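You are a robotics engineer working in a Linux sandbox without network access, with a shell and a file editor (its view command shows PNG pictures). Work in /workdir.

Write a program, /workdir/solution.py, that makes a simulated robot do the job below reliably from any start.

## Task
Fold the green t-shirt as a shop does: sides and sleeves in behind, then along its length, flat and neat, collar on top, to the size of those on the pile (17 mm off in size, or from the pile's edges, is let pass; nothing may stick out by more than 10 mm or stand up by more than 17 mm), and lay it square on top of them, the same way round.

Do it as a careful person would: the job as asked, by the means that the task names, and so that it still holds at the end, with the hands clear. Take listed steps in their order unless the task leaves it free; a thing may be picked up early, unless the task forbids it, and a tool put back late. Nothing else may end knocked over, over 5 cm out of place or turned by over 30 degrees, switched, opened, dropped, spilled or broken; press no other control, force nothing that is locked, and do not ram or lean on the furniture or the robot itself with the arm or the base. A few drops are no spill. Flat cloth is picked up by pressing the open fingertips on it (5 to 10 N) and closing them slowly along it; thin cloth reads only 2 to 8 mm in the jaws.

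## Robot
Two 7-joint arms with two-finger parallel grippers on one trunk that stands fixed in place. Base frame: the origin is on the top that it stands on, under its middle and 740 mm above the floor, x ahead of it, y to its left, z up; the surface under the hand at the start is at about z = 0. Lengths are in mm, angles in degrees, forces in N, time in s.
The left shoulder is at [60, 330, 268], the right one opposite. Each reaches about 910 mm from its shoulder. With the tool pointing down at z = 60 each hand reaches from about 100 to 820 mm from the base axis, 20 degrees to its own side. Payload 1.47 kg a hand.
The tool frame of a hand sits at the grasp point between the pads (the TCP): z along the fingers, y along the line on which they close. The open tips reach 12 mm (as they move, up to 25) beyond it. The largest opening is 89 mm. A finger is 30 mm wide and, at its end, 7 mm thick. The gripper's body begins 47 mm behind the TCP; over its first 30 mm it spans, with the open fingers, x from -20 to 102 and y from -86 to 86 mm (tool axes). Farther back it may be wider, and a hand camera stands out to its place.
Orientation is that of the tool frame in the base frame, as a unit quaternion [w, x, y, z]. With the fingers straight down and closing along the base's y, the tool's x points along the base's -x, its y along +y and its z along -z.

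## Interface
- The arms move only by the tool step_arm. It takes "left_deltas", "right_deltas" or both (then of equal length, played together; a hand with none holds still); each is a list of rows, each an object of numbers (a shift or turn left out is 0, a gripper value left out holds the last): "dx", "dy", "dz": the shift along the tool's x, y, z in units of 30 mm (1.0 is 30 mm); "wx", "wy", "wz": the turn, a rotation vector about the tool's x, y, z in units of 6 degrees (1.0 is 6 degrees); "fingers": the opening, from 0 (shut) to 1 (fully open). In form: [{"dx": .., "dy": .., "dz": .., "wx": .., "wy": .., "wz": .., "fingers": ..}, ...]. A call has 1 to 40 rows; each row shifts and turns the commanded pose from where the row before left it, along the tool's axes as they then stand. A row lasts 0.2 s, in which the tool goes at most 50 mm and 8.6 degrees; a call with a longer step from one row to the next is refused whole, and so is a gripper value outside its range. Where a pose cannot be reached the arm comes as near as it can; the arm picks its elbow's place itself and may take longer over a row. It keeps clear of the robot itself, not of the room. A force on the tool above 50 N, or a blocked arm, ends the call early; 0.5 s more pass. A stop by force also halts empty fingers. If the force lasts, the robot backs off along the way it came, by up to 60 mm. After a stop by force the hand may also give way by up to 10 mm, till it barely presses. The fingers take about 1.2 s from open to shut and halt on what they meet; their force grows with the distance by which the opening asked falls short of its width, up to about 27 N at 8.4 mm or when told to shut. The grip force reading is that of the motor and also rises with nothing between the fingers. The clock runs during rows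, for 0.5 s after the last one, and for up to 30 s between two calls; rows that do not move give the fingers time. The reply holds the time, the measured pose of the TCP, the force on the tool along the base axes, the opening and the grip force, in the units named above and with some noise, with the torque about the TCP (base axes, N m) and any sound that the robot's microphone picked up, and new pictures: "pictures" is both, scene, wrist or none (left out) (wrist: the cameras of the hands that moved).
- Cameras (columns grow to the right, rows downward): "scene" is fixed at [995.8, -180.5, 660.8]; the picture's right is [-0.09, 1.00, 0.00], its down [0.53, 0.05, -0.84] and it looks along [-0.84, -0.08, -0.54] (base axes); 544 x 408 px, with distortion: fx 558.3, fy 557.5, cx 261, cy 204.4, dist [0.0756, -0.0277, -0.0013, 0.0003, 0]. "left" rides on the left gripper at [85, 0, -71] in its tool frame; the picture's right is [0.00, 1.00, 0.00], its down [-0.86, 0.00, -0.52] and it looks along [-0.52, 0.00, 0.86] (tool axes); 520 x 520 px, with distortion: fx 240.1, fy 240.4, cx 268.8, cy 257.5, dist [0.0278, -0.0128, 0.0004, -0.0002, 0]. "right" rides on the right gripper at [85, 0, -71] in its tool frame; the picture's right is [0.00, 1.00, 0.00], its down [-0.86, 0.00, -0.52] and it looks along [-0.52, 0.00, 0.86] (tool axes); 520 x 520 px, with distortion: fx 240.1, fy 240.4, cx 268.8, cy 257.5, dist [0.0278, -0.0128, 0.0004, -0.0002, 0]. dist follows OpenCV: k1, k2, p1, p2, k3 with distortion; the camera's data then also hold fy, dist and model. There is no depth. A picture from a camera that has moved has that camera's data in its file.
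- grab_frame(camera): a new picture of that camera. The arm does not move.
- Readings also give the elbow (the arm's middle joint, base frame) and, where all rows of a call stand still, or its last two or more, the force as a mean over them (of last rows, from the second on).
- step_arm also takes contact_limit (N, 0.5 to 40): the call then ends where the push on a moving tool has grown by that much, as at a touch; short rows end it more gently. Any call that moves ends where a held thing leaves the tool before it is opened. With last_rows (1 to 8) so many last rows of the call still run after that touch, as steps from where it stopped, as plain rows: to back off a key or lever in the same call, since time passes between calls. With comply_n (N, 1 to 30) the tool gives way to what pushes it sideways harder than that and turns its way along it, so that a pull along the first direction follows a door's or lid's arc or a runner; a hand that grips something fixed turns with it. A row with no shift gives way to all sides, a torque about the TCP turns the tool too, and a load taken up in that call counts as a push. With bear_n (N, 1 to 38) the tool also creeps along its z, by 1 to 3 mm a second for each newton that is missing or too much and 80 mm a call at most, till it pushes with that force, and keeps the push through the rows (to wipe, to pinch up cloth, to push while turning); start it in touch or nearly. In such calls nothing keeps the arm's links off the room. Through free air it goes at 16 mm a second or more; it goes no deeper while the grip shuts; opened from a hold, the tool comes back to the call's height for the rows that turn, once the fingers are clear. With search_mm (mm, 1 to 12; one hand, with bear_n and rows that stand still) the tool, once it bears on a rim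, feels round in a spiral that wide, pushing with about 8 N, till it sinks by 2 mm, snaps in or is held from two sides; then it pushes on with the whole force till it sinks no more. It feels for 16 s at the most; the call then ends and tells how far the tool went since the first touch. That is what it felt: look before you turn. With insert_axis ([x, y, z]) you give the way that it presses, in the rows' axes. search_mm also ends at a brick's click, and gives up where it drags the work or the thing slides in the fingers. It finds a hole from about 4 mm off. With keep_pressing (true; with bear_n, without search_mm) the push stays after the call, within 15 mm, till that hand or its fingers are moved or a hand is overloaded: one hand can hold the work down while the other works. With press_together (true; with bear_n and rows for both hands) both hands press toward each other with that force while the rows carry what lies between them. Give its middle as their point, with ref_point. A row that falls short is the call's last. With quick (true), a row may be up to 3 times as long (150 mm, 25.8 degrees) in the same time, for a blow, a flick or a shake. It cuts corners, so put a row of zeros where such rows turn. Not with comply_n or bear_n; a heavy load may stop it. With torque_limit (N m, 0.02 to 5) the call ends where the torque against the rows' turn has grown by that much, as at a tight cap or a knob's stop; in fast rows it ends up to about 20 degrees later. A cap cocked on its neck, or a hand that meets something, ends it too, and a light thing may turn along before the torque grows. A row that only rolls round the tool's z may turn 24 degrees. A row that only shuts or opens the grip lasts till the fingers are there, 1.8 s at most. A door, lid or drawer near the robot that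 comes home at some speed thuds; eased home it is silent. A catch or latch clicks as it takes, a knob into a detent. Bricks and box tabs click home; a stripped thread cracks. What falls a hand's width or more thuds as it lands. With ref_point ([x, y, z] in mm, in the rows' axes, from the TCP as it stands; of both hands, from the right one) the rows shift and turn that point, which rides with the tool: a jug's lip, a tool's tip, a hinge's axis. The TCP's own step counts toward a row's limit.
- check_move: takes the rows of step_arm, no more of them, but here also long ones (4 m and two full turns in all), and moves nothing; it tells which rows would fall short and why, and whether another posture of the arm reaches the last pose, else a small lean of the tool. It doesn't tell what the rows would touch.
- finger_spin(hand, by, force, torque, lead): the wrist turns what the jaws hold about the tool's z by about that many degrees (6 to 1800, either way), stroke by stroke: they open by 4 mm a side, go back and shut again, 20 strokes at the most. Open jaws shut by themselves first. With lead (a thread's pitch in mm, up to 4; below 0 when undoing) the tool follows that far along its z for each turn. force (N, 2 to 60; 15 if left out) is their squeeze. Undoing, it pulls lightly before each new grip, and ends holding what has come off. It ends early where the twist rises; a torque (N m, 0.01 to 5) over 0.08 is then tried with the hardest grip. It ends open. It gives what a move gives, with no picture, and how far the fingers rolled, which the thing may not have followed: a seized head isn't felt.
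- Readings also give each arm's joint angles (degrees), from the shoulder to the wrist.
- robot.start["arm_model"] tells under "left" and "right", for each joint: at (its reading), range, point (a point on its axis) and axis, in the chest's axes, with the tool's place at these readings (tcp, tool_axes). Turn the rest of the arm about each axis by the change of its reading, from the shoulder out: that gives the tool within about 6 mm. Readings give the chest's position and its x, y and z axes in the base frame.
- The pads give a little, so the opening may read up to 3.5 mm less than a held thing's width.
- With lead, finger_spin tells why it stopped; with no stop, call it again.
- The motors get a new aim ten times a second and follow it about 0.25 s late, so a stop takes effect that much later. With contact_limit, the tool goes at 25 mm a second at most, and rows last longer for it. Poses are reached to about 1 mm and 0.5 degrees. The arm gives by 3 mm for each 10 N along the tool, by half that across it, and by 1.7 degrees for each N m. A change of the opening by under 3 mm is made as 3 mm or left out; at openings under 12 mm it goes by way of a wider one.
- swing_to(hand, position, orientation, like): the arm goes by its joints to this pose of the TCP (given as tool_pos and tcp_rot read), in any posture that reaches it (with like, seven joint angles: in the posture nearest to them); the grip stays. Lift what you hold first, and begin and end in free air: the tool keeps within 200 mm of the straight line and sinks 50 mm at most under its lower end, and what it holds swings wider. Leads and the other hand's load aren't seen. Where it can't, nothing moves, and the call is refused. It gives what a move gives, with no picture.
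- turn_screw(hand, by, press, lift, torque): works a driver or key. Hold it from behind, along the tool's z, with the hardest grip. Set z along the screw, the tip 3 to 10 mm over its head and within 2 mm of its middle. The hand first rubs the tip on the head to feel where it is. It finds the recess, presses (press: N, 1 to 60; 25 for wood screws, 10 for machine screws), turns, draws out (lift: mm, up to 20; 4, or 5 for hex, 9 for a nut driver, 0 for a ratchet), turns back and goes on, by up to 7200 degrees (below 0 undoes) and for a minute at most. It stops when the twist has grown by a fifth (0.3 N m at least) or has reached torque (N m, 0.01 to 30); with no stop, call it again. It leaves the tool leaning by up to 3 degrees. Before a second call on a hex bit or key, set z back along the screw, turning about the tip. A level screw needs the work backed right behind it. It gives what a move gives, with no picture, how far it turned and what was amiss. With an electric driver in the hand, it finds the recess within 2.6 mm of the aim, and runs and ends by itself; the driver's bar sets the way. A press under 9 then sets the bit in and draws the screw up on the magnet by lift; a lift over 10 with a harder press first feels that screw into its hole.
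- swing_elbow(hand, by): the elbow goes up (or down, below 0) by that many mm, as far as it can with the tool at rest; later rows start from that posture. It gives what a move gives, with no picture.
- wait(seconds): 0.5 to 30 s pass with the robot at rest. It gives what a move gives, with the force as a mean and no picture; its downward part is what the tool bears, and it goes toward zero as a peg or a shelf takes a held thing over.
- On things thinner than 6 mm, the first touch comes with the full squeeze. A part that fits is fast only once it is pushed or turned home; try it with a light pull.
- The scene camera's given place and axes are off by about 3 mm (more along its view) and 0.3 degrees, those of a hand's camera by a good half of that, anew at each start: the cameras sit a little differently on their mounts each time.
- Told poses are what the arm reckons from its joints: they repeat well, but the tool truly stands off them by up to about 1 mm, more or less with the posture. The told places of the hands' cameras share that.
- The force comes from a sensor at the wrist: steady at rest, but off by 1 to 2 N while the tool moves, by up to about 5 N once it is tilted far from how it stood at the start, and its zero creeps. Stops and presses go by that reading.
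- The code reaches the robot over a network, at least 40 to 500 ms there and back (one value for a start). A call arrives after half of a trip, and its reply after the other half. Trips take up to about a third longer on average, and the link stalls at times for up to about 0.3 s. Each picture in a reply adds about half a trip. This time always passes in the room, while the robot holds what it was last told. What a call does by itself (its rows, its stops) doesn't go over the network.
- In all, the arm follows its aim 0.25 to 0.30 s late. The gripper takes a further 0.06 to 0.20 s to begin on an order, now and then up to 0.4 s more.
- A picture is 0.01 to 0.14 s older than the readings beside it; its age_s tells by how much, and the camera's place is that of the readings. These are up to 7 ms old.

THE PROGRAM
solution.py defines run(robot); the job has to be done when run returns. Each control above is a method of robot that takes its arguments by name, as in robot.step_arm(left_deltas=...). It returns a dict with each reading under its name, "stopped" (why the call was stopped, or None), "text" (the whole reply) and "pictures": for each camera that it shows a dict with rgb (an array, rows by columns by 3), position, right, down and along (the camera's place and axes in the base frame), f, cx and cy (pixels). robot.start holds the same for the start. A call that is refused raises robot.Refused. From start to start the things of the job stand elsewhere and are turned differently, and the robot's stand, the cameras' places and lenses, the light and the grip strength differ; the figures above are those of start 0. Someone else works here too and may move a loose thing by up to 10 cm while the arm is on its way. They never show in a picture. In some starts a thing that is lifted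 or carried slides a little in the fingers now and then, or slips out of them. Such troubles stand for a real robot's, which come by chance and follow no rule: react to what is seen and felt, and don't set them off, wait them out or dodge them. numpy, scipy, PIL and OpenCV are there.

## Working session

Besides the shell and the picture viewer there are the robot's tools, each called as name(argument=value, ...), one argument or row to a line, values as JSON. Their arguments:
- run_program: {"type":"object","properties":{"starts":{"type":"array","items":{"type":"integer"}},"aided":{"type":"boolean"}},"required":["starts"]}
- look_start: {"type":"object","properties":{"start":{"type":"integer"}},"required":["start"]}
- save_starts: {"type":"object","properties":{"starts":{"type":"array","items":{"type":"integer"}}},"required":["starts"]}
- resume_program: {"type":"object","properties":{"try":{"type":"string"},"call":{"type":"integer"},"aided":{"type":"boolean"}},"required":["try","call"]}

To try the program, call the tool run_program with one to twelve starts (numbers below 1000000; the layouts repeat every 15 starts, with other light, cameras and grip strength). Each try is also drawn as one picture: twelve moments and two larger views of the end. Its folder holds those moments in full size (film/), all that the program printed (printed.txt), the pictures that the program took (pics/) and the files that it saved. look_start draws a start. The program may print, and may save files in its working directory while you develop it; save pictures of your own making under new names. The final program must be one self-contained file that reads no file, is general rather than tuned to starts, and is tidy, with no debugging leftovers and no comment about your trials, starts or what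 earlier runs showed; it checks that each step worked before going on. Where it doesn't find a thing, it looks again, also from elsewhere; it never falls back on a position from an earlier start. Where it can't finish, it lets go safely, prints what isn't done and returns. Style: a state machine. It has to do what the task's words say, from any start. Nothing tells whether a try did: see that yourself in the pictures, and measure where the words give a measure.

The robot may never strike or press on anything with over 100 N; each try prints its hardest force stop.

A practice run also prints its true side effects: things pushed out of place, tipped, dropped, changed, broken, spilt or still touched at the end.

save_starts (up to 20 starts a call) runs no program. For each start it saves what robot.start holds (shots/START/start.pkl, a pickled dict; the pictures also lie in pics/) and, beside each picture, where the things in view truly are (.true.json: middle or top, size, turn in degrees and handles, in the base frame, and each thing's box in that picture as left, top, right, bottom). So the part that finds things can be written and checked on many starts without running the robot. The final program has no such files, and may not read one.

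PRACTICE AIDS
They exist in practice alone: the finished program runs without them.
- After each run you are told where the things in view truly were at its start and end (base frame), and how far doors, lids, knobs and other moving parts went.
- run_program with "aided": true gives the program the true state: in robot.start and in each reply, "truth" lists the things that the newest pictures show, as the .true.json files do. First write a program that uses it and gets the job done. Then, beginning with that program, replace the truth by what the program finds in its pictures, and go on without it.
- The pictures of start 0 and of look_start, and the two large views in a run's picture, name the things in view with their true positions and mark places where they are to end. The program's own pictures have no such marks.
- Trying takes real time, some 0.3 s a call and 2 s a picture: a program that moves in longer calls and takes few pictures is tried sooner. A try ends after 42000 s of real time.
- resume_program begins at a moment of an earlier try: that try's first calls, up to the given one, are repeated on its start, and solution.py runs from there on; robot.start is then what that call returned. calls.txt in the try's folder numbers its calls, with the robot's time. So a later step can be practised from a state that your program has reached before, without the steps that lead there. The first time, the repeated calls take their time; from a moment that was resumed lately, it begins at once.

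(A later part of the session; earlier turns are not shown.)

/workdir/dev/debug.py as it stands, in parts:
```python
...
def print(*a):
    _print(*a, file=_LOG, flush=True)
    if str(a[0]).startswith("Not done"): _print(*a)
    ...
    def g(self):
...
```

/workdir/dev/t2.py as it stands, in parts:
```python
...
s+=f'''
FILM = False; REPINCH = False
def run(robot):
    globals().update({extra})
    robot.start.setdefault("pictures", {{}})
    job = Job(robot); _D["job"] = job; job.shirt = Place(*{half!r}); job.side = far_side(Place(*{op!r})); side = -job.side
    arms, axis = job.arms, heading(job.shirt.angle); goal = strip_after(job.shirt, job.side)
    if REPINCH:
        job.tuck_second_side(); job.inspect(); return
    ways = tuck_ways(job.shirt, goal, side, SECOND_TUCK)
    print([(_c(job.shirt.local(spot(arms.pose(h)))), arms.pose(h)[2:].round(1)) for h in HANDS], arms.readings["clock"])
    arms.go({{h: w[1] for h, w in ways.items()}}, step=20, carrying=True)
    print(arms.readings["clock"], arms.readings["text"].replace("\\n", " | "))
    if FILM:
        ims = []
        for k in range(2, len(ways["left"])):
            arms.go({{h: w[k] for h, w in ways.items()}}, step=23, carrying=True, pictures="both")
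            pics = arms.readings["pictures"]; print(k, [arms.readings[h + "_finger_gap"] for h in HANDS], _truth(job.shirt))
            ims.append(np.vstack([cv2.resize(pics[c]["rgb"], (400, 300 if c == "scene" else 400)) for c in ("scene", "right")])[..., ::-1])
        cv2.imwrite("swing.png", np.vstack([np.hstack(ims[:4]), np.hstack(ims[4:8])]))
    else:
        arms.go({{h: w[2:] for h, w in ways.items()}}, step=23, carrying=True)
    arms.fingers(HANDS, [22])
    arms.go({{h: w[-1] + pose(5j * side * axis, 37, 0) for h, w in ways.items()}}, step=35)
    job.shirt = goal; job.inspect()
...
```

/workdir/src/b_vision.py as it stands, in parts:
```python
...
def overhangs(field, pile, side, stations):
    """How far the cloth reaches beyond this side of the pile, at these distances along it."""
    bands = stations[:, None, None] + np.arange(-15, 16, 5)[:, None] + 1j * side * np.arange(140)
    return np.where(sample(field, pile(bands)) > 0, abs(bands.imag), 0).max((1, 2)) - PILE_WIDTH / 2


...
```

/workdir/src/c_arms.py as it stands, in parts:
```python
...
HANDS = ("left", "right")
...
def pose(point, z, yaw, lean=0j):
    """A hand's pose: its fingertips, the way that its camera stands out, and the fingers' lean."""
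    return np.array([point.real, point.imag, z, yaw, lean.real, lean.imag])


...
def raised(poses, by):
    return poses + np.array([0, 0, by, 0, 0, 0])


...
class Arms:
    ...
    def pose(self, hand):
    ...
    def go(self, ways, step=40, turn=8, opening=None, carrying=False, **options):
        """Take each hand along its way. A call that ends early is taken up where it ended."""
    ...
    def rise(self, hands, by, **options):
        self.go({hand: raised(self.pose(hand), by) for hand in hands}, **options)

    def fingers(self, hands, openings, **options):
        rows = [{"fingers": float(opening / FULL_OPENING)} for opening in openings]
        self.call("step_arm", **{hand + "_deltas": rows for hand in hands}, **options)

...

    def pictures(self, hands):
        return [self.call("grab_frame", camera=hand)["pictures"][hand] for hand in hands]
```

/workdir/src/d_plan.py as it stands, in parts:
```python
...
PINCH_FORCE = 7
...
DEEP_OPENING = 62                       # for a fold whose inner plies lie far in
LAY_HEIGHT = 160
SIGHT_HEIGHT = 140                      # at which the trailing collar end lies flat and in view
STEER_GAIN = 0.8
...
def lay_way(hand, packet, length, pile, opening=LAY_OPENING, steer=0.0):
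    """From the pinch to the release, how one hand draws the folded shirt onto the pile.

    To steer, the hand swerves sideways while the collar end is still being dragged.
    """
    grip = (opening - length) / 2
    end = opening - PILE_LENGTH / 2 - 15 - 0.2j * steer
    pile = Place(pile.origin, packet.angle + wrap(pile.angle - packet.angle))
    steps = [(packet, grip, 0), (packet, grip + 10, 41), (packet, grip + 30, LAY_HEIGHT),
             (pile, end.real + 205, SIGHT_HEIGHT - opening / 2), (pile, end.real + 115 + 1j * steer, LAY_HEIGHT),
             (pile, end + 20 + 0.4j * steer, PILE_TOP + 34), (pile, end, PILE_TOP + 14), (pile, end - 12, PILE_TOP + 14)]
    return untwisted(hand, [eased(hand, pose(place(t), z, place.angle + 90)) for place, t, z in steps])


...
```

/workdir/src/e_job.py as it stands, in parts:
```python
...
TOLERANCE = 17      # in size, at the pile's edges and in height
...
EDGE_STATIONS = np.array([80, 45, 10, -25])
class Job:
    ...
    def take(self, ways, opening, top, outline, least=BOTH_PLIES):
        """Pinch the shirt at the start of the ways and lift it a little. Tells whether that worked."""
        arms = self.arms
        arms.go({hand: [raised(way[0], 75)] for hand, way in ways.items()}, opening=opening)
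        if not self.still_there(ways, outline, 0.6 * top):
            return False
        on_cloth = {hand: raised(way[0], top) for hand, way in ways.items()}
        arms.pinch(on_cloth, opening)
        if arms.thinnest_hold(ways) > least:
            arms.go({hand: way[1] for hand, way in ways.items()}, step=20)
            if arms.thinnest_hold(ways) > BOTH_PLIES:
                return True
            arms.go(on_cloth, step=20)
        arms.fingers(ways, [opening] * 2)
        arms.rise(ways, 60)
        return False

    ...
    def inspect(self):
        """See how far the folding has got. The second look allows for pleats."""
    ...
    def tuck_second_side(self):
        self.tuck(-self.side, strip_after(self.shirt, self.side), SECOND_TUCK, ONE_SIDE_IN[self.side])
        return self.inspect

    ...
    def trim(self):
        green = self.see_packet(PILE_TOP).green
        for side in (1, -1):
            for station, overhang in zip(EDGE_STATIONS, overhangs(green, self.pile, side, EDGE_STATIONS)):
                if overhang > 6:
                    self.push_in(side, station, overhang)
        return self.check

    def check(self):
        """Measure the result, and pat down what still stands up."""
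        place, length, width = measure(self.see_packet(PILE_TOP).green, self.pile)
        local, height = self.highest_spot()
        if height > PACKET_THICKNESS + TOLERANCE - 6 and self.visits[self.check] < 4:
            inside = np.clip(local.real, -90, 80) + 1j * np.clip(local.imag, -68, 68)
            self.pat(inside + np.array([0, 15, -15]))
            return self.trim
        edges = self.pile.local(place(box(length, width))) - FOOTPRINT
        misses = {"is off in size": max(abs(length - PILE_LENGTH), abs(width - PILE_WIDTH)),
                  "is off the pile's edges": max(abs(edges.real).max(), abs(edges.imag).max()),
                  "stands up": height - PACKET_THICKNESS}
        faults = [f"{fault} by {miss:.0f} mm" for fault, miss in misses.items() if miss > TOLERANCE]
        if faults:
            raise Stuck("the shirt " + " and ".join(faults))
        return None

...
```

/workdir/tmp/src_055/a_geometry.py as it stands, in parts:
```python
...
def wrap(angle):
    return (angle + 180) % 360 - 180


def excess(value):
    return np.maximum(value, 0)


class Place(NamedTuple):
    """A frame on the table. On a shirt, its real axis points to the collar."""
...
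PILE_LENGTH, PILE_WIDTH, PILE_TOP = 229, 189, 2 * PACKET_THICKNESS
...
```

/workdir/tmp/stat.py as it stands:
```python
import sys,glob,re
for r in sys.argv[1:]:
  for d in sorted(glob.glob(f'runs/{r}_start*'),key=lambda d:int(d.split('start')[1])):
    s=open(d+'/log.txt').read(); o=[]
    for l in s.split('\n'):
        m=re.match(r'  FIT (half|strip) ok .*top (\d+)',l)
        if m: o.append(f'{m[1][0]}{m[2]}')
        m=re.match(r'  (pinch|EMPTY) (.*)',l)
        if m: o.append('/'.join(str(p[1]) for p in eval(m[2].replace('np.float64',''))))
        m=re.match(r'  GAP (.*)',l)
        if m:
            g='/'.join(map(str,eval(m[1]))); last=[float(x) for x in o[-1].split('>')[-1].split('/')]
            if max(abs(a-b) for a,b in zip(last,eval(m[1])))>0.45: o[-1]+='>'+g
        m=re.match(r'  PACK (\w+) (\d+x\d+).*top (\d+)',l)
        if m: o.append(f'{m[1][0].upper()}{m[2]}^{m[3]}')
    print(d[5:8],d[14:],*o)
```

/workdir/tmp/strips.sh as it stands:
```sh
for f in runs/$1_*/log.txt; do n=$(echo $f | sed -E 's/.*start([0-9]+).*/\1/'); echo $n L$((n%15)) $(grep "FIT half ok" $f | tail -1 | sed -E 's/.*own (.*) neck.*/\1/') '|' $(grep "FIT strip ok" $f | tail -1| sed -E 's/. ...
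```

View /workdir/tmp/a.png

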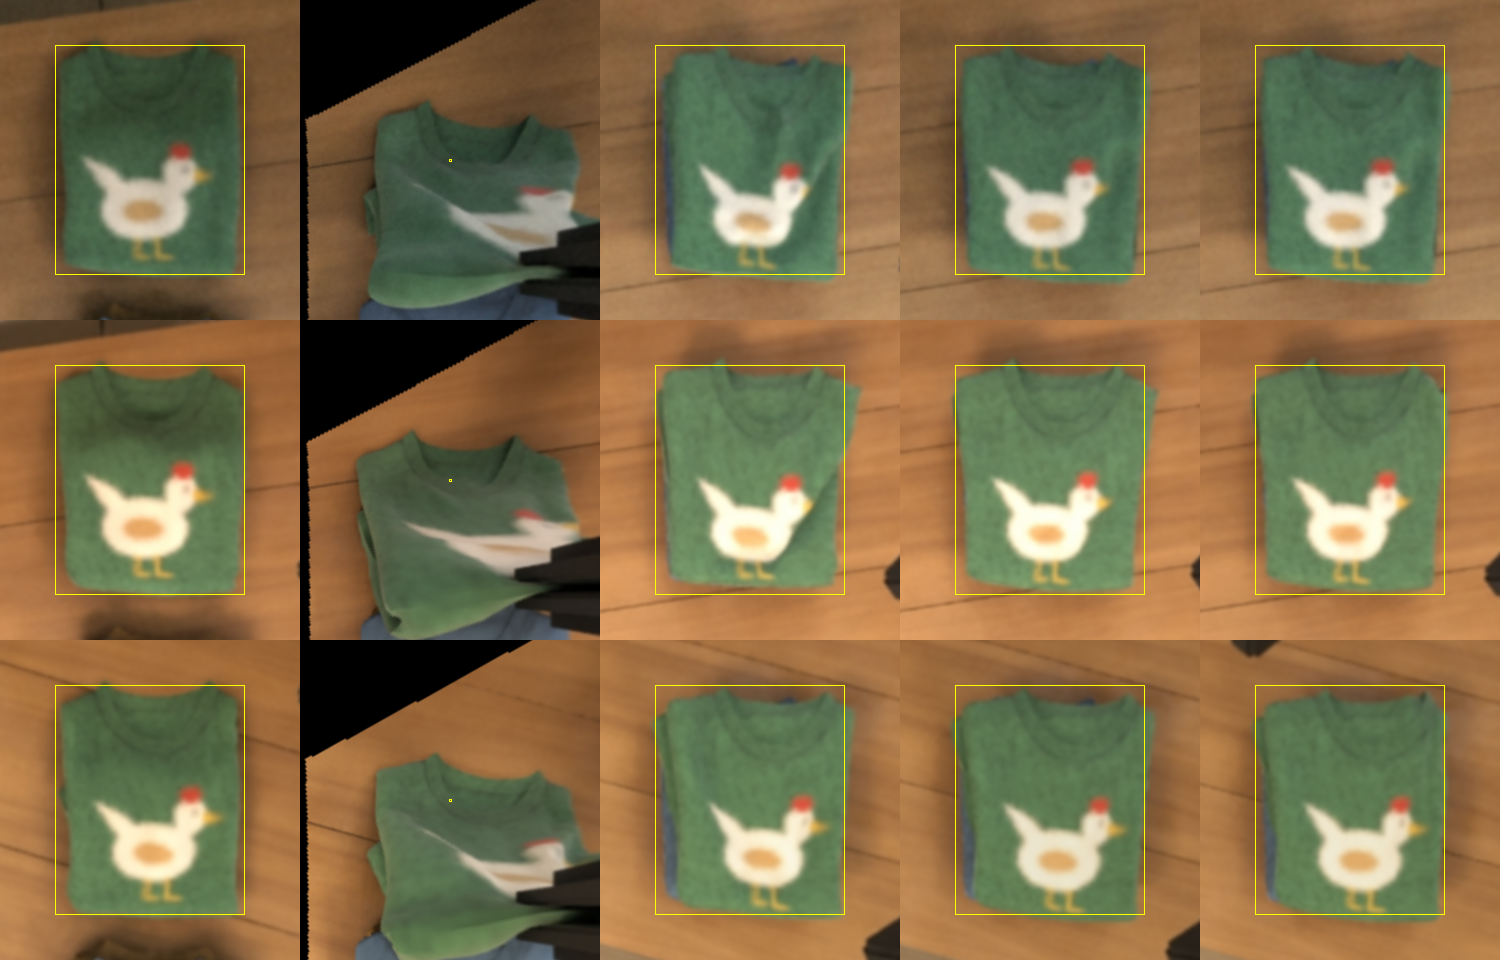

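```bash
cd /workdir && cat > tmp/dr2.py <<'E'
import glob,re,numpy as np,cv2
X=[]
for d in sorted(glob.glob('runs/05[0257]_*')+glob.glob('runs/06*')+glob.glob('runs/04[68]_*')):
    try: s=open(d+'/log.txt').read()
    except: continue
    st=re.findall(r'PACK staged .*off \((-?\d+),(-?\d+)\)@(-?[\d.]+).*own \((-?\d+),(-?\d+)\)\((-?\d+),(-?\d+)\).*neck \((-?\d+),(-?\d+)\)',s); dr=re.findall(r'DRIFT (-?[\d.]+) \((-?\d+),(-?\d+)\)',s)
    la=re.findall(r'PACK laid (\d+)x(\d+).*neck \((-?\d+),(-?\d+)\) top (\d+)',s); w0=re.findall(r'PACK staged \d+x(\d+)',s)
    if len(st)!=1 or not dr or not la: continue
    im=np.log(cv2.imread(d+'/top_staged.png').astype('f')+4); g=(2*im[...,1]-im[...,0]-im[...,2]>0.3)&(im[...,1]>im[...,2])
    def mid(t): 
        r=np.where(g[160-t-4:160-t+4].mean(0)>.5)[0]; r=r[(r>35)&(r<265)]; return 150-(r.min()+r.max())/2
    def end(y): r=np.where(g[:290,150-y-6:150-y+6].mean(1)>.5)[0]; return 160-r.max()
    v=list(map(float,st[0])); n=int(d.split('start')[1])
    X.append([n%15 in(0,3,4,12),v[1],v[2],mid(-90),mid(0),mid(70),end(55)-end(-55),v[8],(v[4]+v[6])/2,float(dr[0][0]),int(la[0][1])-int(w0[0]),float(la[0][4])])
X=np.array(X,float); N='A offy ang midfold mid0 midcol skew neck hem drift dw top'.split(); print(len(X))
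for k,n in enumerate(N): print(n,X[:,k].mean().round(1),X[:,k].std().round(1),'r',np.corrcoef(X[:,k],X[:,9])[0,1].round(2))
A=np.c_[X[:,[0,1,2,3,6,7]],np.ones(len(X))]; c,*_=np.linalg.lstsq(A,X[:,9],rcond=None); print(c.round(2),(X[:,9]-A@c).std())
for lo,hi in((-50,-20),(-20,-12),(-12,-5),(-5,3),(3,40)):
    m=(X[:,9]>=lo)&(X[:,9]<hi); print(lo,hi,m.sum(),X[m,10].mean().round(1),X[m,11].mean().round(1))
E
python3 tmp/dr2.py
```

```text
66
A 0.3 0.5 r -0.11
offy 3.3 2.8 r 0.22
ang 1.3 0.8 r -0.02
midfold -0.5 1.9 r 0.25
mid0 -0.6 1.4 r 0.08
midcol -0.5 2.4 r 0.09
skew 0.8 2.2 r 0.04
neck -1.0 5.3 r 0.31
hem 5.2 8.0 r -0.01
drift -10.6 11.5 r 1.0
dw 6.5 5.4 r -0.38
top 33.3 3.3 r -0.26
[  3.54   1.09   0.72   0.32   0.12   0.95 -15.3 ] 10.318089307864197
-50 -20 12 10.5 35.2
-20 -12 15 6.0 34.5
-12 -5 19 6.2 32.1
-5 3 13 5.9 32.4
3 40 7 3.0 33.1
```

```bash
cd /workdir && cp -r src tmp/src_060 && python3 - <<'E'
s=open('src/d_plan.py').read()
s=s.replace('''    grip = (opening - length) / 2
    end = opening - PILE_LENGTH / 2 - 15 - 0.2j * steer
    pile = Place(pile.origin, packet.angle + wrap(pile.angle - packet.angle))
''','''    grip = (opening - length) / 2 + LAY_ASIDE
    end = opening - PILE_LENGTH / 2 - 15 - 0.2j * steer
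    pile = Place(pile(LAY_ASIDE), packet.angle + wrap(pile.angle - packet.angle))
''')
s=s.replace('''LAY_HEIGHT = 160
''','''LAY_ASIDE = 4j                          # held right in the middle, the knit trails askew
LAY_HEIGHT = 160
''')
open('src/d_plan.py','w').write(s)
s=open('src/e_job.py').read()
s=s.replace('PACKET_THICKNESS + TOLERANCE - 6 and','PACKET_THICKNESS + TOLERANCE - 8 and')
open('src/e_job.py','w').write(s)
E
python3 dev/build.py && echo built; cat > tmp/all.sh <<'E'
r=$1; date; python3 tmp/stat.py $r; python3 tmp/ext.py $r | grep -E "start|mean" | sed 's/^0.._start//'; grep -H -E "WALL.*\([0-6]?[0-9],|STOP|SHORT|CRASH|MOVED|strip NO |packet NO" runs/${r}_*/log.txt | cut -c1-150; python3 tmp/hm.py end $r >/dev/null
E
```

```text
built
```

run_program(
  starts=[330,334,327,317,320,321,323,324,328,329,331,325],
  aided=true,
)

```text
start 330: the program ran to its end; ended at 260 s after 156 calls; force stops 0; side effects: none; picture: runs/061_start330/film.png
truly, at the start (base frame, mm): green t-shirt middle [301.0, -170.0, 2.0], its own corners (two of the hem, then the upper outer ends) [[220.0, 103.0, 2.0], [16.0, -160.0, 2.0], [238.0, -440.0, 3.0], [546.0, -40.0, 3.0]], the middle of its top edge [462.0, -294.0, 2.0], 100% lying open; folded blue t-shirt middle [634.0, -519.0, 31.0], turned 125.0 degrees; folded yellow t-shirt middle [618.0, -514.0, 10.0], turned 123.0 degrees
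truly, at the end (base frame, mm): green t-shirt middle [637.0, -520.0, 52.0], its own corners (two of the hem, then the upper outer ends) [[565.0, -592.0, 49.0], [552.0, -557.0, 53.0], [642.0, -598.0, 55.0], [555.0, -500.0, 51.0]], the middle of its top edge [547.0, -585.0, 45.0], 27% lying open; folded blue t-shirt middle [635.0, -519.0, 31.0], turned 125.0 degrees; folded yellow t-shirt middle [618.0, -514.0, 10.0], turned 123.0 degrees

start 334: the program ran to its end; ended at 250 s after 166 calls; force stops 0; side effects: none; picture: runs/061_start334/film.png
truly, at the start (base frame, mm): green t-shirt middle [271.0, -152.0, 2.0], its own corners (two of the hem, then the upper outer ends) [[193.0, 122.0, 2.0], [-14.0, -138.0, 2.0], [203.0, -421.0, 3.0], [517.0, -26.0, 3.0]], the middle of its top edge [429.0, -279.0, 2.0], 100% lying open
truly, at the end (base frame, mm): green t-shirt middle [696.0, -432.0, 53.0], its own corners (two of the hem, then the upper outer ends) [[665.0, -522.0, 49.0], [634.0, -507.0, 52.0], [726.0, -487.0, 55.0], [620.0, -448.0, 51.0]], the middle of its top edge [638.0, -529.0, 43.0], 27% lying open; folded blue t-shirt middle [690.0, -433.0, 31.0], turned 149.0 degrees; folded yellow t-shirt middle [680.0, -443.0, 10.0], turned 147.0 degrees

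start 327: the program ran to its end; ended at 344 s after 249 calls; force stops 0; side effects: none; picture: runs/061_start327/film.png
truly, at the start (base frame, mm): green t-shirt middle [282.0, -143.0, 2.0], its own corners (two of the hem, then the upper outer ends) [[223.0, 136.0, 2.0], [-1.0, -110.0, 2.0], [197.0, -406.0, 3.0], [536.0, -33.0, 3.0]], the middle of its top edge [432.0, -279.0, 2.0], 100% lying open; folded blue t-shirt middle [579.0, -417.0, 31.0], turned 122.0 degrees; folded yellow t-shirt middle [565.0, -414.0, 10.0], turned 119.0 degrees
truly, at the end (base frame, mm): green t-shirt middle [590.0, -418.0, 53.0], its own corners (two of the hem, then the upper outer ends) [[511.0, -491.0, 47.0], [505.0, -462.0, 51.0], [589.0, -495.0, 64.0], [519.0, -391.0, 51.0]], the middle of its top edge [505.0, -484.0, 50.0], 25% lying open; folded blue t-shirt middle [580.0, -417.0, 31.0], turned 122.0 degrees; folded yellow t-shirt middle [565.0, -414.0, 10.0], turned 119.0 degrees

start 317: the program ran to its end; ended at 287 s after 187 calls; force stops 0; side effects: none; picture: runs/061_start317/film.png
truly, at the start (base frame, mm): green t-shirt middle [276.0, 42.0, 2.0], its own corners (two of the hem, then the upper outer ends) [[36.0, -112.0, 2.0], [346.0, -235.0, 2.0], [553.0, 55.0, 3.0], [84.0, 241.0, 3.0]], the middle of its top edge [351.0, 230.0, 2.0], 100% lying open; folded blue t-shirt middle [177.0, 552.0, 31.0], turned -61.0 degrees; folded yellow t-shirt middle [189.0, 547.0, 10.0], turned -63.0 degrees
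truly, at the end (base frame, mm): green t-shirt middle [171.0, 549.0, 53.0], its own corners (two of the hem, then the upper outer ends) [[235.0, 641.0, 47.0], [264.0, 583.0, 51.0], [189.0, 624.0, 53.0], [237.0, 513.0, 55.0]], the middle of its top edge [272.0, 595.0, 46.0], 28% lying open; folded blue t-shirt middle [177.0, 552.0, 31.0], turned -61.0 degrees; folded yellow t-shirt middle [189.0, 547.0, 10.0], turned -63.0 degrees

start 320: the program ran to its end; ended at 283 s after 190 calls; force stops 0; side effects: none; picture: runs/061_start320/film.png
truly, at the start (base frame, mm): green t-shirt middle [308.0, 81.0, 2.0], its own corners (two of the hem, then the upper outer ends) [[149.0, -155.0, 2.0], [481.0, -145.0, 2.0], [556.0, 204.0, 3.0], [52.0, 188.0, 3.0]], the middle of its top edge [301.0, 284.0, 2.0], 100% lying open
truly, at the end (base frame, mm): green t-shirt middle [184.0, 511.0, 53.0], its own corners (two of the hem, then the upper outer ends) [[277.0, 535.0, 50.0], [275.0, 510.0, 54.0], [236.0, 558.0, 51.0], [232.0, 458.0, 55.0]], the middle of its top edge [296.0, 520.0, 43.0], 28% lying open; folded blue t-shirt middle [195.0, 511.0, 31.0], turned -87.0 degrees; folded yellow t-shirt middle [207.0, 505.0, 10.0], turned -89.0 degrees

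start 321: the program ran to its end; ended at 290 s after 166 calls; force stops 0; side effects: none; picture: runs/061_start321/film.png
truly, at the start (base frame, mm): green t-shirt middle [265.0, 71.0, 2.0], its own corners (two of the hem, then the upper outer ends) [[100.0, -162.0, 2.0], [433.0, -159.0, 2.0], [516.0, 187.0, 3.0], [12.0, 184.0, 3.0]], the middle of its top edge [264.0, 274.0, 2.0], 100% lying open; folded blue t-shirt middle [235.0, 562.0, 31.0], turned -108.0 degrees; folded yellow t-shirt middle [241.0, 553.0, 10.0], turned -110.0 degrees
truly, at the end (base frame, mm): green t-shirt middle [231.0, 566.0, 52.0], its own corners (two of the hem, then the upper outer ends) [[328.0, 554.0, 52.0], [320.0, 522.0, 52.0], [294.0, 606.0, 51.0], [243.0, 487.0, 55.0]], the middle of its top edge [340.0, 536.0, 44.0], 27% lying open; folded blue t-shirt middle [235.0, 563.0, 31.0], turned -108.0 degrees; folded yellow t-shirt middle [241.0, 553.0, 10.0], turned -110.0 degrees

start 323: the program ran to its end; ended at 252 s after 169 calls; force stops 0; side effects: none; picture: runs/061_start323/film.png
truly, at the start (base frame, mm): green t-shirt middle [315.0, -214.0, 2.0], its own corners (two of the hem, then the upper outer ends) [[152.0, -449.0, 2.0], [485.0, -444.0, 3.0], [565.0, -96.0, 2.0], [61.0, -104.0, 3.0]], the middle of its top edge [312.0, -12.0, 2.0], 100% lying open; folded blue t-shirt middle [220.0, 115.0, 32.0], turned -119.0 degrees; folded yellow t-shirt middle [223.0, 108.0, 11.0], turned -122.0 degrees
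truly, at the end (base frame, mm): green t-shirt middle [217.0, 117.0, 52.0], its own corners (two of the hem, then the upper outer ends) [[316.0, 83.0, 50.0], [291.0, 47.0, 52.0], [297.0, 143.0, 51.0], [223.0, 44.0, 55.0]], the middle of its top edge [315.0, 69.0, 50.0], 27% lying open; folded blue t-shirt middle [220.0, 115.0, 31.0], turned -119.0 degrees; folded yellow t-shirt middle [223.0, 108.0, 10.0], turned -122.0 degrees

start 324: the program ran to its end; ended at 316 s after 171 calls; force stops 0; side effects: none; picture: runs/061_start324/film.png
truly, at the start (base frame, mm): green t-shirt middle [297.0, 95.0, 2.0], its own corners (two of the hem, then the upper outer ends) [[194.0, -171.0, 2.0], [516.0, -87.0, 2.0], [511.0, 270.0, 3.0], [25.0, 139.0, 1.0]], the middle of its top edge [245.0, 291.0, 2.0], 100% lying open; folded blue t-shirt middle [215.0, 567.0, 31.0], turned -99.0 degrees; folded yellow t-shirt middle [223.0, 552.0, 10.0], turned -102.0 degrees
truly, at the end (base frame, mm): green t-shirt middle [207.0, 568.0, 52.0], its own corners (two of the hem, then the upper outer ends) [[300.0, 570.0, 52.0], [307.0, 550.0, 52.0], [271.0, 614.0, 51.0], [247.0, 500.0, 55.0]], the middle of its top edge [315.0, 550.0, 52.0], 26% lying open; folded blue t-shirt middle [215.0, 568.0, 31.0], turned -99.0 degrees; folded yellow t-shirt middle [223.0, 552.0, 10.0], turned -102.0 degrees

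start 328: the program ran to its end; ended at 285 s after 184 calls; force stops 0; side effects: none; picture: runs/061_start328/film.png
truly, at the start (base frame, mm): green t-shirt middle [233.0, 21.0, 2.0], its own corners (two of the hem, then the upper outer ends) [[34.0, -184.0, 2.0], [364.0, -232.0, 2.0], [499.0, 98.0, 3.0], [0.0, 171.0, 3.0]], the middle of its top edge [263.0, 222.0, 2.0], 100% lying open; folded blue t-shirt middle [246.0, 481.0, 31.0], turned -92.0 degrees; folded yellow t-shirt middle [256.0, 470.0, 10.0], turned -95.0 degrees
truly, at the end (base frame, mm): green t-shirt middle [235.0, 482.0, 52.0], its own corners (two of the hem, then the upper outer ends) [[332.0, 496.0, 53.0], [335.0, 471.0, 52.0], [295.0, 536.0, 51.0], [276.0, 417.0, 55.0]], the middle of its top edge [346.0, 476.0, 49.0], 27% lying open; folded blue t-shirt middle [246.0, 482.0, 31.0], turned -93.0 degrees; folded yellow t-shirt middle [256.0, 470.0, 10.0], turned -95.0 degrees

start 329: the program ran to its end; ended at 297 s after 209 calls; force stops 0; side effects: none; picture: runs/061_start329/film.png
truly, at the start (base frame, mm): green t-shirt middle [310.0, 92.0, 2.0], its own corners (two of the hem, then the upper outer ends) [[195.0, -169.0, 2.0], [520.0, -100.0, 2.0], [533.0, 256.0, 3.0], [39.0, 152.0, 3.0]], the middle of its top edge [268.0, 290.0, 2.0], 100% lying open; folded yellow t-shirt middle [124.0, 546.0, 10.0], turned -103.0 degrees
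truly, at the end (base frame, mm): green t-shirt middle [109.0, 564.0, 53.0], its own corners (two of the hem, then the upper outer ends) [[220.0, 572.0, 48.0], [206.0, 533.0, 52.0], [169.0, 617.0, 52.0], [129.0, 490.0, 56.0]], the middle of its top edge [218.0, 550.0, 50.0], 26% lying open; folded blue t-shirt middle [116.0, 561.0, 31.0], turned -101.0 degrees; folded yellow t-shirt middle [124.0, 546.0, 10.0], turned -103.0 degrees

start 331: the program ran to its end; ended at 306 s after 192 calls; force stops 0; side effects: none; picture: runs/061_start331/film.png
truly, at the start (base frame, mm): green t-shirt middle [266.0, 61.0, 2.0], its own corners (two of the hem, then the upper outer ends) [[60.0, -136.0, 2.0], [387.0, -197.0, 2.0], [535.0, 127.0, 3.0], [39.0, 220.0, 3.0]], the middle of its top edge [303.0, 260.0, 2.0], 100% lying open
truly, at the end (base frame, mm): green t-shirt middle [55.0, 540.0, 53.0], its own corners (two of the hem, then the upper outer ends) [[137.0, 597.0, 52.0], [152.0, 567.0, 52.0], [80.0, 614.0, 51.0], [124.0, 497.0, 56.0]], the middle of its top edge [158.0, 579.0, 49.0], 26% lying open; folded blue t-shirt middle [64.0, 541.0, 31.0], turned -67.0 degrees; folded yellow t-shirt middle [77.0, 537.0, 10.0], turned -69.0 degrees

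start 325: the program ran to its end; ended at 262 s after 179 calls; force stops 0; side effects: none; picture: runs/061_start325/film.png
truly, at the start (base frame, mm): green t-shirt middle [315.0, 102.0, 2.0], its own corners (two of the hem, then the upper outer ends) [[159.0, -137.0, 2.0], [492.0, -121.0, 2.0], [561.0, 228.0, 3.0], [57.0, 205.0, 3.0]], the middle of its top edge [305.0, 305.0, 2.0], 100% lying open; folded blue t-shirt middle [241.0, 507.0, 31.0], turned -66.0 degrees; folded yellow t-shirt middle [254.0, 503.0, 10.0], turned -69.0 degrees
truly, at the end (base frame, mm): green t-shirt middle [231.0, 503.0, 53.0], its own corners (two of the hem, then the upper outer ends) [[314.0, 560.0, 58.0], [324.0, 542.0, 54.0], [253.0, 577.0, 51.0], [281.0, 458.0, 54.0]], the middle of its top edge [332.0, 551.0, 53.0], 26% lying open; folded blue t-shirt middle [242.0, 507.0, 31.0], turned -66.0 degrees; folded yellow t-shirt middle [254.0, 503.0, 10.0], turned -69.0 degrees
```

```bash
cd /workdir && sh tmp/all.sh 061
```

```text
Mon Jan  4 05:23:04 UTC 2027
061 317 4.0/4.0 h19 4.0/4.0 s32 6.8/5.6 F226x184^44 S230x180^40 7.2>6.4 L227x196^36 P230x201^31 E230x200^31
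061 320 4.2/3.0 3.4/6.1>3.4/4.9 h22 3.4/4.2 s23 6.8/6.1 F225x193^41 S233x192^37 5.7 L226x196^31 P231x200^28 E230x200^28
061 321 4.0/4.8 h19 3.6/4.0 s22 6.5/5.1 F225x182^42 S233x181^39 8.0>6.8 L234x182^30 P234x186^27 E232x187^27
061 323 4.0/4.4 h18 4.4/4.4 s23 6.4/5.9>5.9/5.3>6.4/5.3 F224x184^36 S231x182^35 5.9 L230x190^30 P231x192^26 E231x192^26
061 324 4.1/4.1 h19 4.3/3.6 s22 4.8/6.9>4.8/6.4>4.8/6.9 F225x181^40 S231x180^35 6.9>6.4 L229x183^38 P228x190^31 E228x190^31
061 325 3.5/4.0 h18 4.4/4.4 s22 5.5/5.5 F224x178^37 S229x174^34 7.3>6.8 L229x180^33 P227x186^26 E228x186^26
061 327 4.6/4.2 h23 4.6/3.4 s22 6.1/5.7>6.1/4.6 F228x178^39 S230x176^37 6.8 L227x184^35 P228x188^29 E229x183^32 P227x187^28 E227x181^33 P227x184^28 E228x180^33 P227x186^28 E227x180^31
061 328 4.4/4.0 h21 4.4/4.0 s23 6.4/6.4 F229x185^36 S234x181^34 6.8 L230x186^32 P230x190^27 E230x190^27
061 329 3.8/3.8 h22 3.5/3.8 s23 5.1/6.4 F224x180^42 S232x176^37 8.0>7.0 L228x178^33 P228x184^29 E228x184^29
061 330 4.1/3.5 h20 4.3/4.3 s23 5.9/5.9>4.9/4.9 F230x179^41 S232x176^38 7.3>6.5 L231x182^32 P233x186^27 E233x187^27
061 331 4.0/4.0 h18 3.5/4.5>3.5/4.0>3.5/4.5 s23 7.2/6.5>6.8/6.0>6.8/6.5 F223x184^38 S231x184^35 6.5>6.0 L227x188^34 P228x193^30 E228x194^30
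061 334 4.0/5.2 h20 4.0/4.4 s24 4.4/4.4 F231x181^41 S235x176^37 6.4 L227x178^34 D229x184^33 P230x186^29 E230x180^34
317 drift -19.5  fold   2 collar  -0 right  -6 left   2 | mid fold   1 mid collar  -2 rect angle 0.0
320 drift   1.5  fold  -0 collar  -0 right  -4 left   4 | mid fold   2 mid collar   0 rect angle -1.7
321 drift   4.5  fold   6 collar   8 right   0 left  -4 | mid fold   4 mid collar  -2 rect angle -1.7
323 drift  13.5  fold   4 collar   6 right  -2 left  -2 | mid fold   1 mid collar  -2 rect angle 0.0
324 drift  -6.0  fold   0 collar  -2 right  -4 left  -4 | mid fold   0 mid collar  -4 rect angle -2.6
325 drift   9.0  fold   0 collar  -2 right   0 left  -4 | mid fold   2 mid collar  -2 rect angle -0.6
327 drift   6.0  fold   2 collar  -0 right  14 left   0 | mid fold   4 mid collar   6 rect angle 0.0
328 drift  -1.5  fold  -4 collar  -2 right  -4 left  -2 | mid fold   4 mid collar  -3 rect angle -3.7
329 drift   6.0  fold   4 collar   2 right   4 left  -2 | mid fold   5 mid collar   0 rect angle 0.0
330 drift   1.5  fold   4 collar   8 right   6 left   2 | mid fold   2 mid collar   5 rect angle 0.0
331 drift   3.0  fold  -0 collar  -0 right  -4 left  -2 | mid fold   6 mid collar  -4 rect angle -1.7
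334 drift  10.5  fold   6 collar   6 right  10 left  -0 | mid fold   4 mid collar   4 rect angle 0.0
12 mean [ 2.4  2.1  1.9  0.8 -0.9  2.9 -0.1 -1. ] sd [8.3 2.8 3.9 6.  2.7 1.6 3.4 1.2]
runs/061_start320/log.txt:  FIT strip NO (418,-112)@126.1 0.23/0.71 -77/72 -130/130 -130/130 -130/97 -126/115  own (113,226)(-60,-34)(177,-291)(448,10
runs/061_start320/log.txt:  FIT strip NO (387,-188)@91.6 0.38/0.58 -49/77 -130/95 -117/114 -99/130 -82/104  own (-16,76)(15,-64)(337,78)(311,222) neck
```

View /workdir/tmp/a.png

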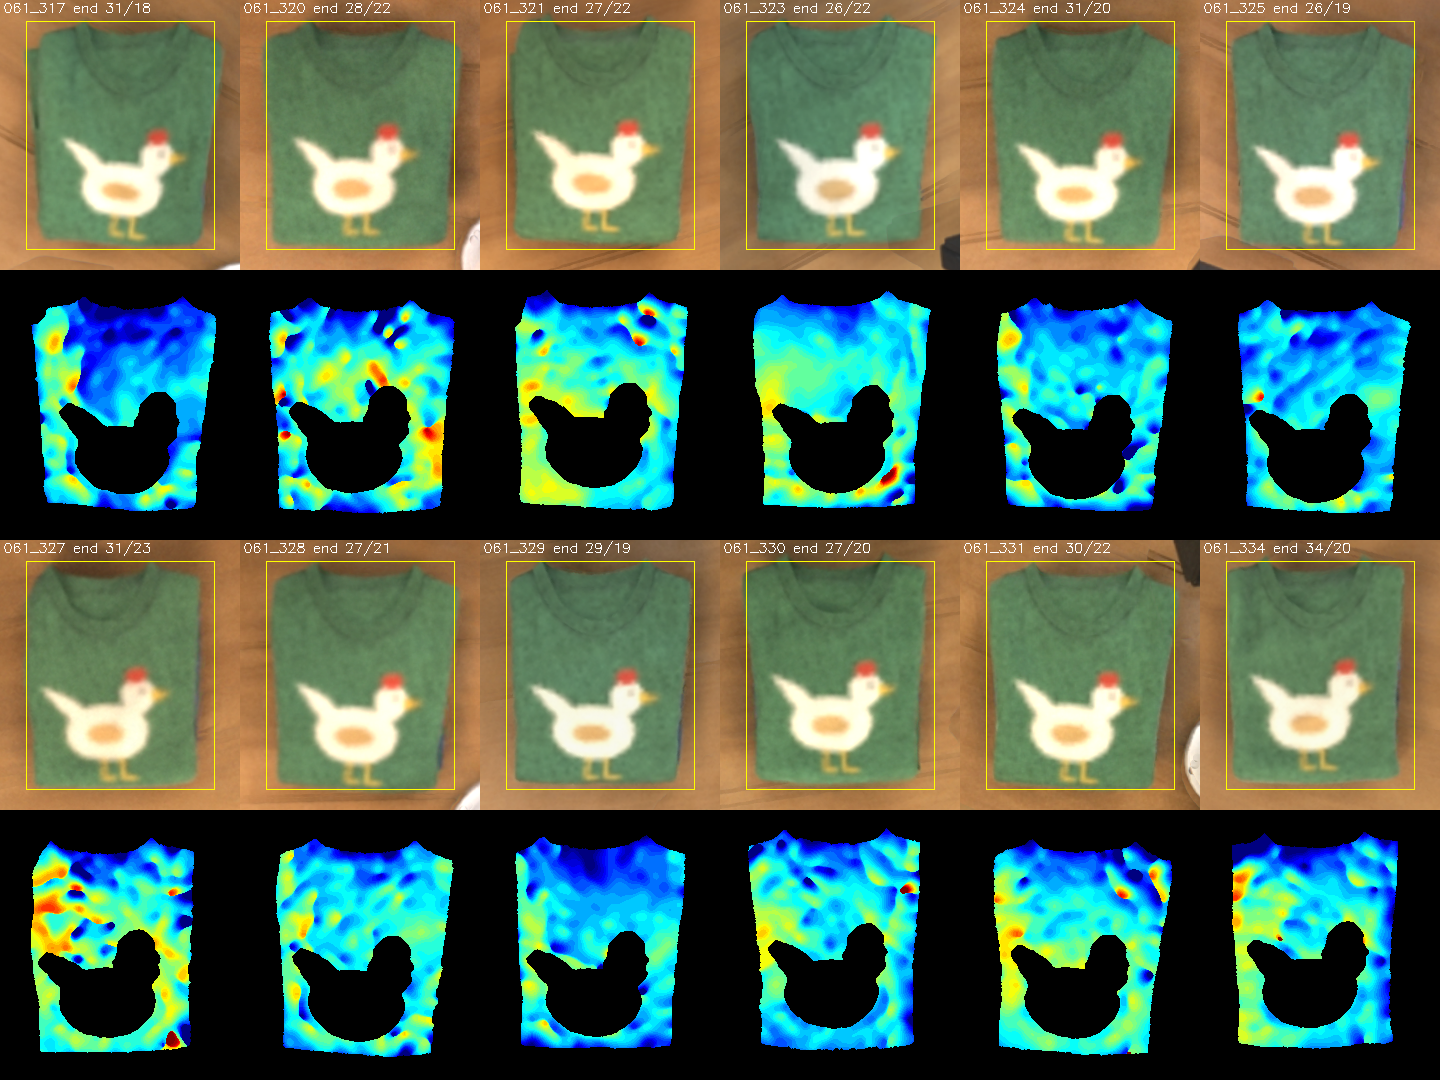

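```bash
cd /workdir; grep -E "OVER|HIGH" runs/061_start{327,334,317}/log.txt | cut -c15-18,29-100; sh tmp/strips.sh 061; grep -E "FIT|pinch|EMPTY" runs/061_start320/log.txt | sed -n 3,14p | cut -c1-150; python3 -c "
import cv2,numpy as np,glob
a=np.hstack([cv2.imread(f'runs/061_start317/top_{t}.png') for t in ('half','strip','folded','drift','end')])
F=[f for f in sorted(glob.glob('runs/061_start320/seq_*')) if 'pile' not in f][2:7]
cv2.imwrite('tmp/a.png',np.vstack([a,np.hstack([cv2.imread(f) for f in F])]))"
```

```text
327/OVER laid [ 0  0 -2 -6] [ -6  -8 -10 -14]
327/OVER patted [ 6  6  2 -2] [ -8 -10 -12 -14]
327/OVER end [ 0  2  0 -2] [ -8 -10 -12 -14]
327/HIGH 34.5 (3,80) true 32.0
327/OVER patted [8 8 2 0] [-12 -12 -14 -16]
327/OVER end [ 0  0  2 -2] [-12 -12 -14 -16]
327/HIGH 33.0 (6,78) true 33.0
327/OVER patted [6 8 4 0] [-14 -14 -14 -16]
327/OVER end [0 0 2 0] [-12 -14 -14 -16]
327/HIGH 34.5 (34,67) true 33.0
327/OVER patted [10  8  4  0] [-14 -12 -14 -16]
327/OVER end [0 0 2 0] [-14 -12 -14 -16]
327/HIGH 31.5 (29,81) true 31.0
334/OVER laid [ 4  2 -2 -8] [-16 -16 -16 -16]
334/OVER drawn [ 0 -2 -4 -8] [ -6  -8 -14 -14]
334/OVER patted [ 6  2  0 -4] [-10 -10 -14 -16]
334/OVER end [ 0  0  0 -4] [ -8 -10 -14 -16]
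334/HIGH 30.0 (47,88) true 34.0
317/OVER laid [ 0 -2 -6 -6] [ 6  4 -2 -6]
317/OVER patted [ 6  2  2 -2] [ 6  4 -2 -6]
317/OVER end [ 2  0 -4 -6] [ 8  6  0 -6]
317/HIGH 27.0 (54,70) true 31.0
317 L2 (2,162)(5,-2)(346,81)(347,249) | -78/76 -79/79 -80/82 -82/82 -83/80 (9,29)(9,-5)(349,78)(345,-67) (434,-2) top 32
320 L5 (-1,168)(3,25)(346,106)(347,252) | -73/75 -79/79 -83/83 -87/87 -91/88 (6,3)(13,1)(362,56)(354,-54) (432,5) top 23
321 L6 (1,166)(8,0)(344,65)(347,253) | -79/78 -79/79 -81/80 -81/82 -85/80 (5,9)(12,-3)(348,71)(345,-72) (433,2) top 22
323 L8 (1,164)(8,-3)(349,75)(348,249) | -77/80 -79/78 -80/81 -80/83 -86/84 (5,6)(7,-7)(349,77)(349,-70) (428,-0) top 23
324 L9 (3,165)(6,1)(342,69)(349,249) | -74/79 -77/78 -81/80 -82/80 -84/84 (7,6)(4,1)(350,76)(350,-69) (433,-5) top 22
325 L10 (2,165)(6,-1)(341,68)(347,253) | -75/76 -77/77 -79/77 -81/76 -82/79 (5,8)(9,4)(348,70)(340,-53) (433,5) top 22
327 L12 (6,-1)(1,-166)(347,-255)(346,-71) | -79/79 -80/80 -80/81 -83/78 -80/80 (5,-2)(7,-9)(349,67)(350,-82) (433,-1) top 22
328 L13 (3,164)(7,2)(346,67)(349,249) | -73/79 -79/77 -81/80 -81/83 -86/82 (8,8)(9,4)(352,74)(351,-60) (432,-2) top 23
329 L14 (1,161)(8,1)(348,67)(346,252) | -70/77 -74/79 -78/78 -81/80 -84/82 (6,8)(11,4)(350,74)(347,-68) (431,3) top 23
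330 L0 (6,5)(2,-160)(347,-250)(344,-77) | -79/78 -80/80 -82/81 -82/79 -82/82 (5,3)(8,-5)(346,67)(350,-82) (434,4) top 23
331 L1 (3,164)(5,-3)(340,69)(350,248) | -77/80 -79/79 -81/79 -81/82 -82/82 (9,7)(7,-8)(348,75)(353,-66) (434,-3) top 23
334 L4 (4,7)(0,-158)(344,-253)(339,-68) | -77/80 -80/80 -81/79 -81/80 -81/83 (2,12)(6,-8)(338,43)(347,-79) (434,0) top 24
  FIT pile ok (194,511)@4.4 0.86/0.00 
  FIT pile ok (193,511)@4.1 0.95/0.00 
  FIT open ok (315,-151)@91.8 0.98/0.01 
  EMPTY [(2.7, 4.2, -61, 60), (2.4, 3.0, -74, -74)]
  FIT strip NO (418,-112)@126.1 0.23/0.71 -77/72 -130/130 -130/130 -130/97 -126/115  own (113,226)(-60,-34)(177,-291)(448,102) neck (377,-151) top 20
  FIT open ok (311,-154)@92.6 0.90/0.07 
  pinch [(2.6, 3.4, -61, 61), (3.1, 6.1, -72, -72)]
  FIT strip NO (387,-188)@91.6 0.38/0.58 -49/77 -130/95 -117/114 -99/130 -82/104  own (-16,76)(15,-64)(337,78)(311,222) neck (437,-8) top 22
  FIT half ok (476,-170)@102.1 0.96/0.04 -56/130 -60/130 -62/130 -62/130 -64/130  own (-1,168)(3,25)(346,106)(347,252) neck (429,3) top 22
  pinch [(2.7, 3.4, -76, 75), (2.6, 4.2, -57, -51)]
  FIT strip ok (471,-174)@101.6 0.98/0.02 -73/75 -79/79 -83/83 -87/87 -91/88  own (6,3)(13,1)(362,56)(354,-54) neck (432,5) top 23
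  pinch [(8.2, 6.8, -142, -141), (7.7, 6.1, -106, 137)]
```

View /workdir/tmp/a.png

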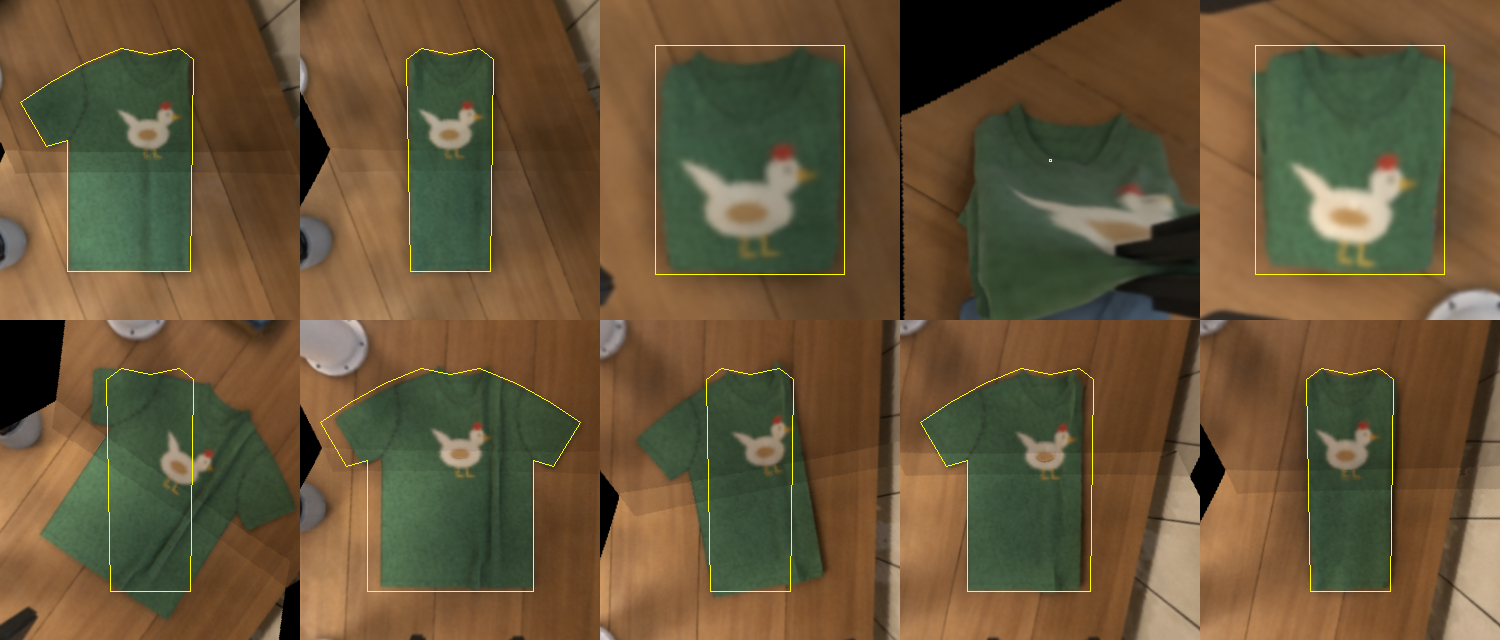

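```bash
cd /workdir && python3 - <<'E'
s=open('src/e_job.py').read()
s=s.replace('''        for side in (1, -1):
            for station, overhang in zip(EDGE_STATIONS, overhangs(green, self.pile, side, EDGE_STATIONS)):
                if overhang > 6:
''','''        over = {side: excess(overhangs(green, self.pile, side, EDGE_STATIONS)) for side in (1, -1)}
        for side in over:
            for station, overhang, opposite in zip(EDGE_STATIONS, over[side], over[-side]):
                if overhang > 3 and overhang + opposite > 8:
''')
s=s.replace('''            arms.go(on_cloth, step=20)
        arms.fingers(ways, [opening] * 2)
''','''        arms.spread(on_cloth, opening)
''')
open('src/e_job.py','w').write(s)
s=open('src/c_arms.py').read()
s=s.replace('''    def pictures(self, hands):''','''    def spread(self, poses, opening):
        """Undo a pinch, so that it leaves no pleat."""
        self.go(poses, step=20)
        self.fingers(poses, [0] * 6 + [*np.arange(9, opening, 9), opening, opening], bear_n=PINCH_FORCE)

    def pictures(self, hands):''')
open('src/c_arms.py','w').write(s)
s=open('src/d_plan.py').read()
s=s.replace('Place(pile(LAY_ASIDE), ','Place(pile(LAY_ASIDE / 2), ')
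open('src/d_plan.py','w').write(s)
s=open('dev/t2.py').read()
s=s.replace('''    if FILM:
''','''    if SPREAD:
        arms.spread({{h: raised(w[0], 8) for h, w in ways.items()}}, SPREAD); print([(arms.pose(h)[2], arms.readings[h + "_ft_force"]) for h in HANDS])
        arms.rise(HANDS, 60); job.inspect(); job.tuck_second_side(); job.inspect(); return
    if FILM:
''').replace('FILM = False;','FILM = SPREAD = False;')
open('dev/t2.py','w').write(s)
E
sed -n '/def take/,/return False$/p' src/e_job.py; sed -n '/on_cloth = /,/def tuck/p' src/e_job.py; python3 dev/t2.py 057_start304 'dict(SPREAD=34)'
```

```text
    def take(self, ways, opening, top, outline, least=BOTH_PLIES):
        """Pinch the shirt at the start of the ways and lift it a little. Tells whether that worked."""
        arms = self.arms
        arms.go({hand: [raised(way[0], 75)] for hand, way in ways.items()}, opening=opening)
        if not self.still_there(ways, outline, 0.6 * top):
            return False
        on_cloth = {hand: raised(way[0], top) for hand, way in ways.items()}
        arms.pinch(on_cloth, opening)
        if arms.thinnest_hold(ways) > least:
            arms.go({hand: way[1] for hand, way in ways.items()}, step=20)
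            if arms.thinnest_hold(ways) > BOTH_PLIES:
                return True
        arms.spread(on_cloth, opening)
        arms.rise(ways, 60)
        return False

    def tuck(self, side, goal, tuck, outline):
ok
```

resume_program(
  try="057_start304",
  call=35,
  aided=true,
)

```text
start 304: the program ran to its end; ended at 126 s after 29 calls; force stops 0; side effects: none; picture: runs/062_start304/film.png
truly, at the start (base frame, mm): green t-shirt middle [271.0, -152.0, 2.0], its own corners (two of the hem, then the upper outer ends) [[193.0, 122.0, 2.0], [-14.0, -138.0, 2.0], [203.0, -421.0, 3.0], [517.0, -26.0, 3.0]], the middle of its top edge [429.0, -279.0, 2.0], 100% lying open; folded blue t-shirt middle [689.0, -433.0, 31.0], turned 150.0 degrees; folded yellow t-shirt middle [680.0, -443.0, 10.0], turned 147.0 degrees
truly, at the end (base frame, mm): green t-shirt middle [421.0, -134.0, 7.0], its own corners (two of the hem, then the upper outer ends) [[258.0, 22.0, 2.0], [237.0, 0.0, 2.0], [556.0, -148.0, 5.0], [505.0, -238.0, 1.0]], the middle of its top edge [565.0, -268.0, 2.0], 52% lying open; folded blue t-shirt middle [689.0, -433.0, 31.0], turned 150.0 degrees; folded yellow t-shirt middle [680.0, -443.0, 10.0], turned 147.0 degrees
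```

```bash
cd /workdir; d=$(ls -d runs/* | tail -1); cut -c1-200 $d/log.txt; python3 -c "
import cv2,glob,numpy as np; cv2.imwrite('tmp/a.png',np.hstack([cv2.imread(f) for f in sorted(glob.glob('$d/seq*'))]))"
```

```text
[('(27,-79)', array([  2.9, -38.2,   0.1,  -0.5])), ('(396,-83)', array([  2.9, -37.8,   0.1,   0.4]))] 72.0
74.2 clock: 74.2 | left_tool_pos: [202.3, -60.2, 50.0] | left_tcp_rot: [-0.004, 0.946, -0.325, -0.001] | left_ft_force: [0.7, -0.5, 0.0] | left_torque: [0.01, 0.03, -0.01] | left_finger_gap: 2.9 | lef
[(np.float64(2.2008335684937137), [-0.7, 0.6, 7.0]), (np.float64(2.300097940158558), [-0.3, 0.0, 6.1])]
[82|189] inspect
  FIT strip NO (225,3)@321.7 0.65/0.35 -130/79 -130/81 -130/83 -130/84 -130/85  own (8,11)(12,-148)(348,-232)(347,-70) neck (435,-3) top 21
  FIT half ok (231,14)@322.8 0.97/0.02 -130/66 -130/67 -130/67 -130/66 -130/64  own (9,-1)(10,-160)(344,-252)(346,-89) neck (436,-24) top 21
[93|202] tuck_second_side
  still 0.79/0.01 4
  pinch [(3.0, 4.7, 41, 33), (2.9, 5.0, 51, -43)]
  GAP [4.3, 5.0]
  GAP [4.7, 5.0]
[120|431] inspect
  FIT strip ok (230,9)@321.5 0.86/0.10 -84/85 -85/89 -85/91 -84/97 -87/109  own (14,28)(11,-3)(353,80)(369,-22) neck (435,-8) top 24
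```

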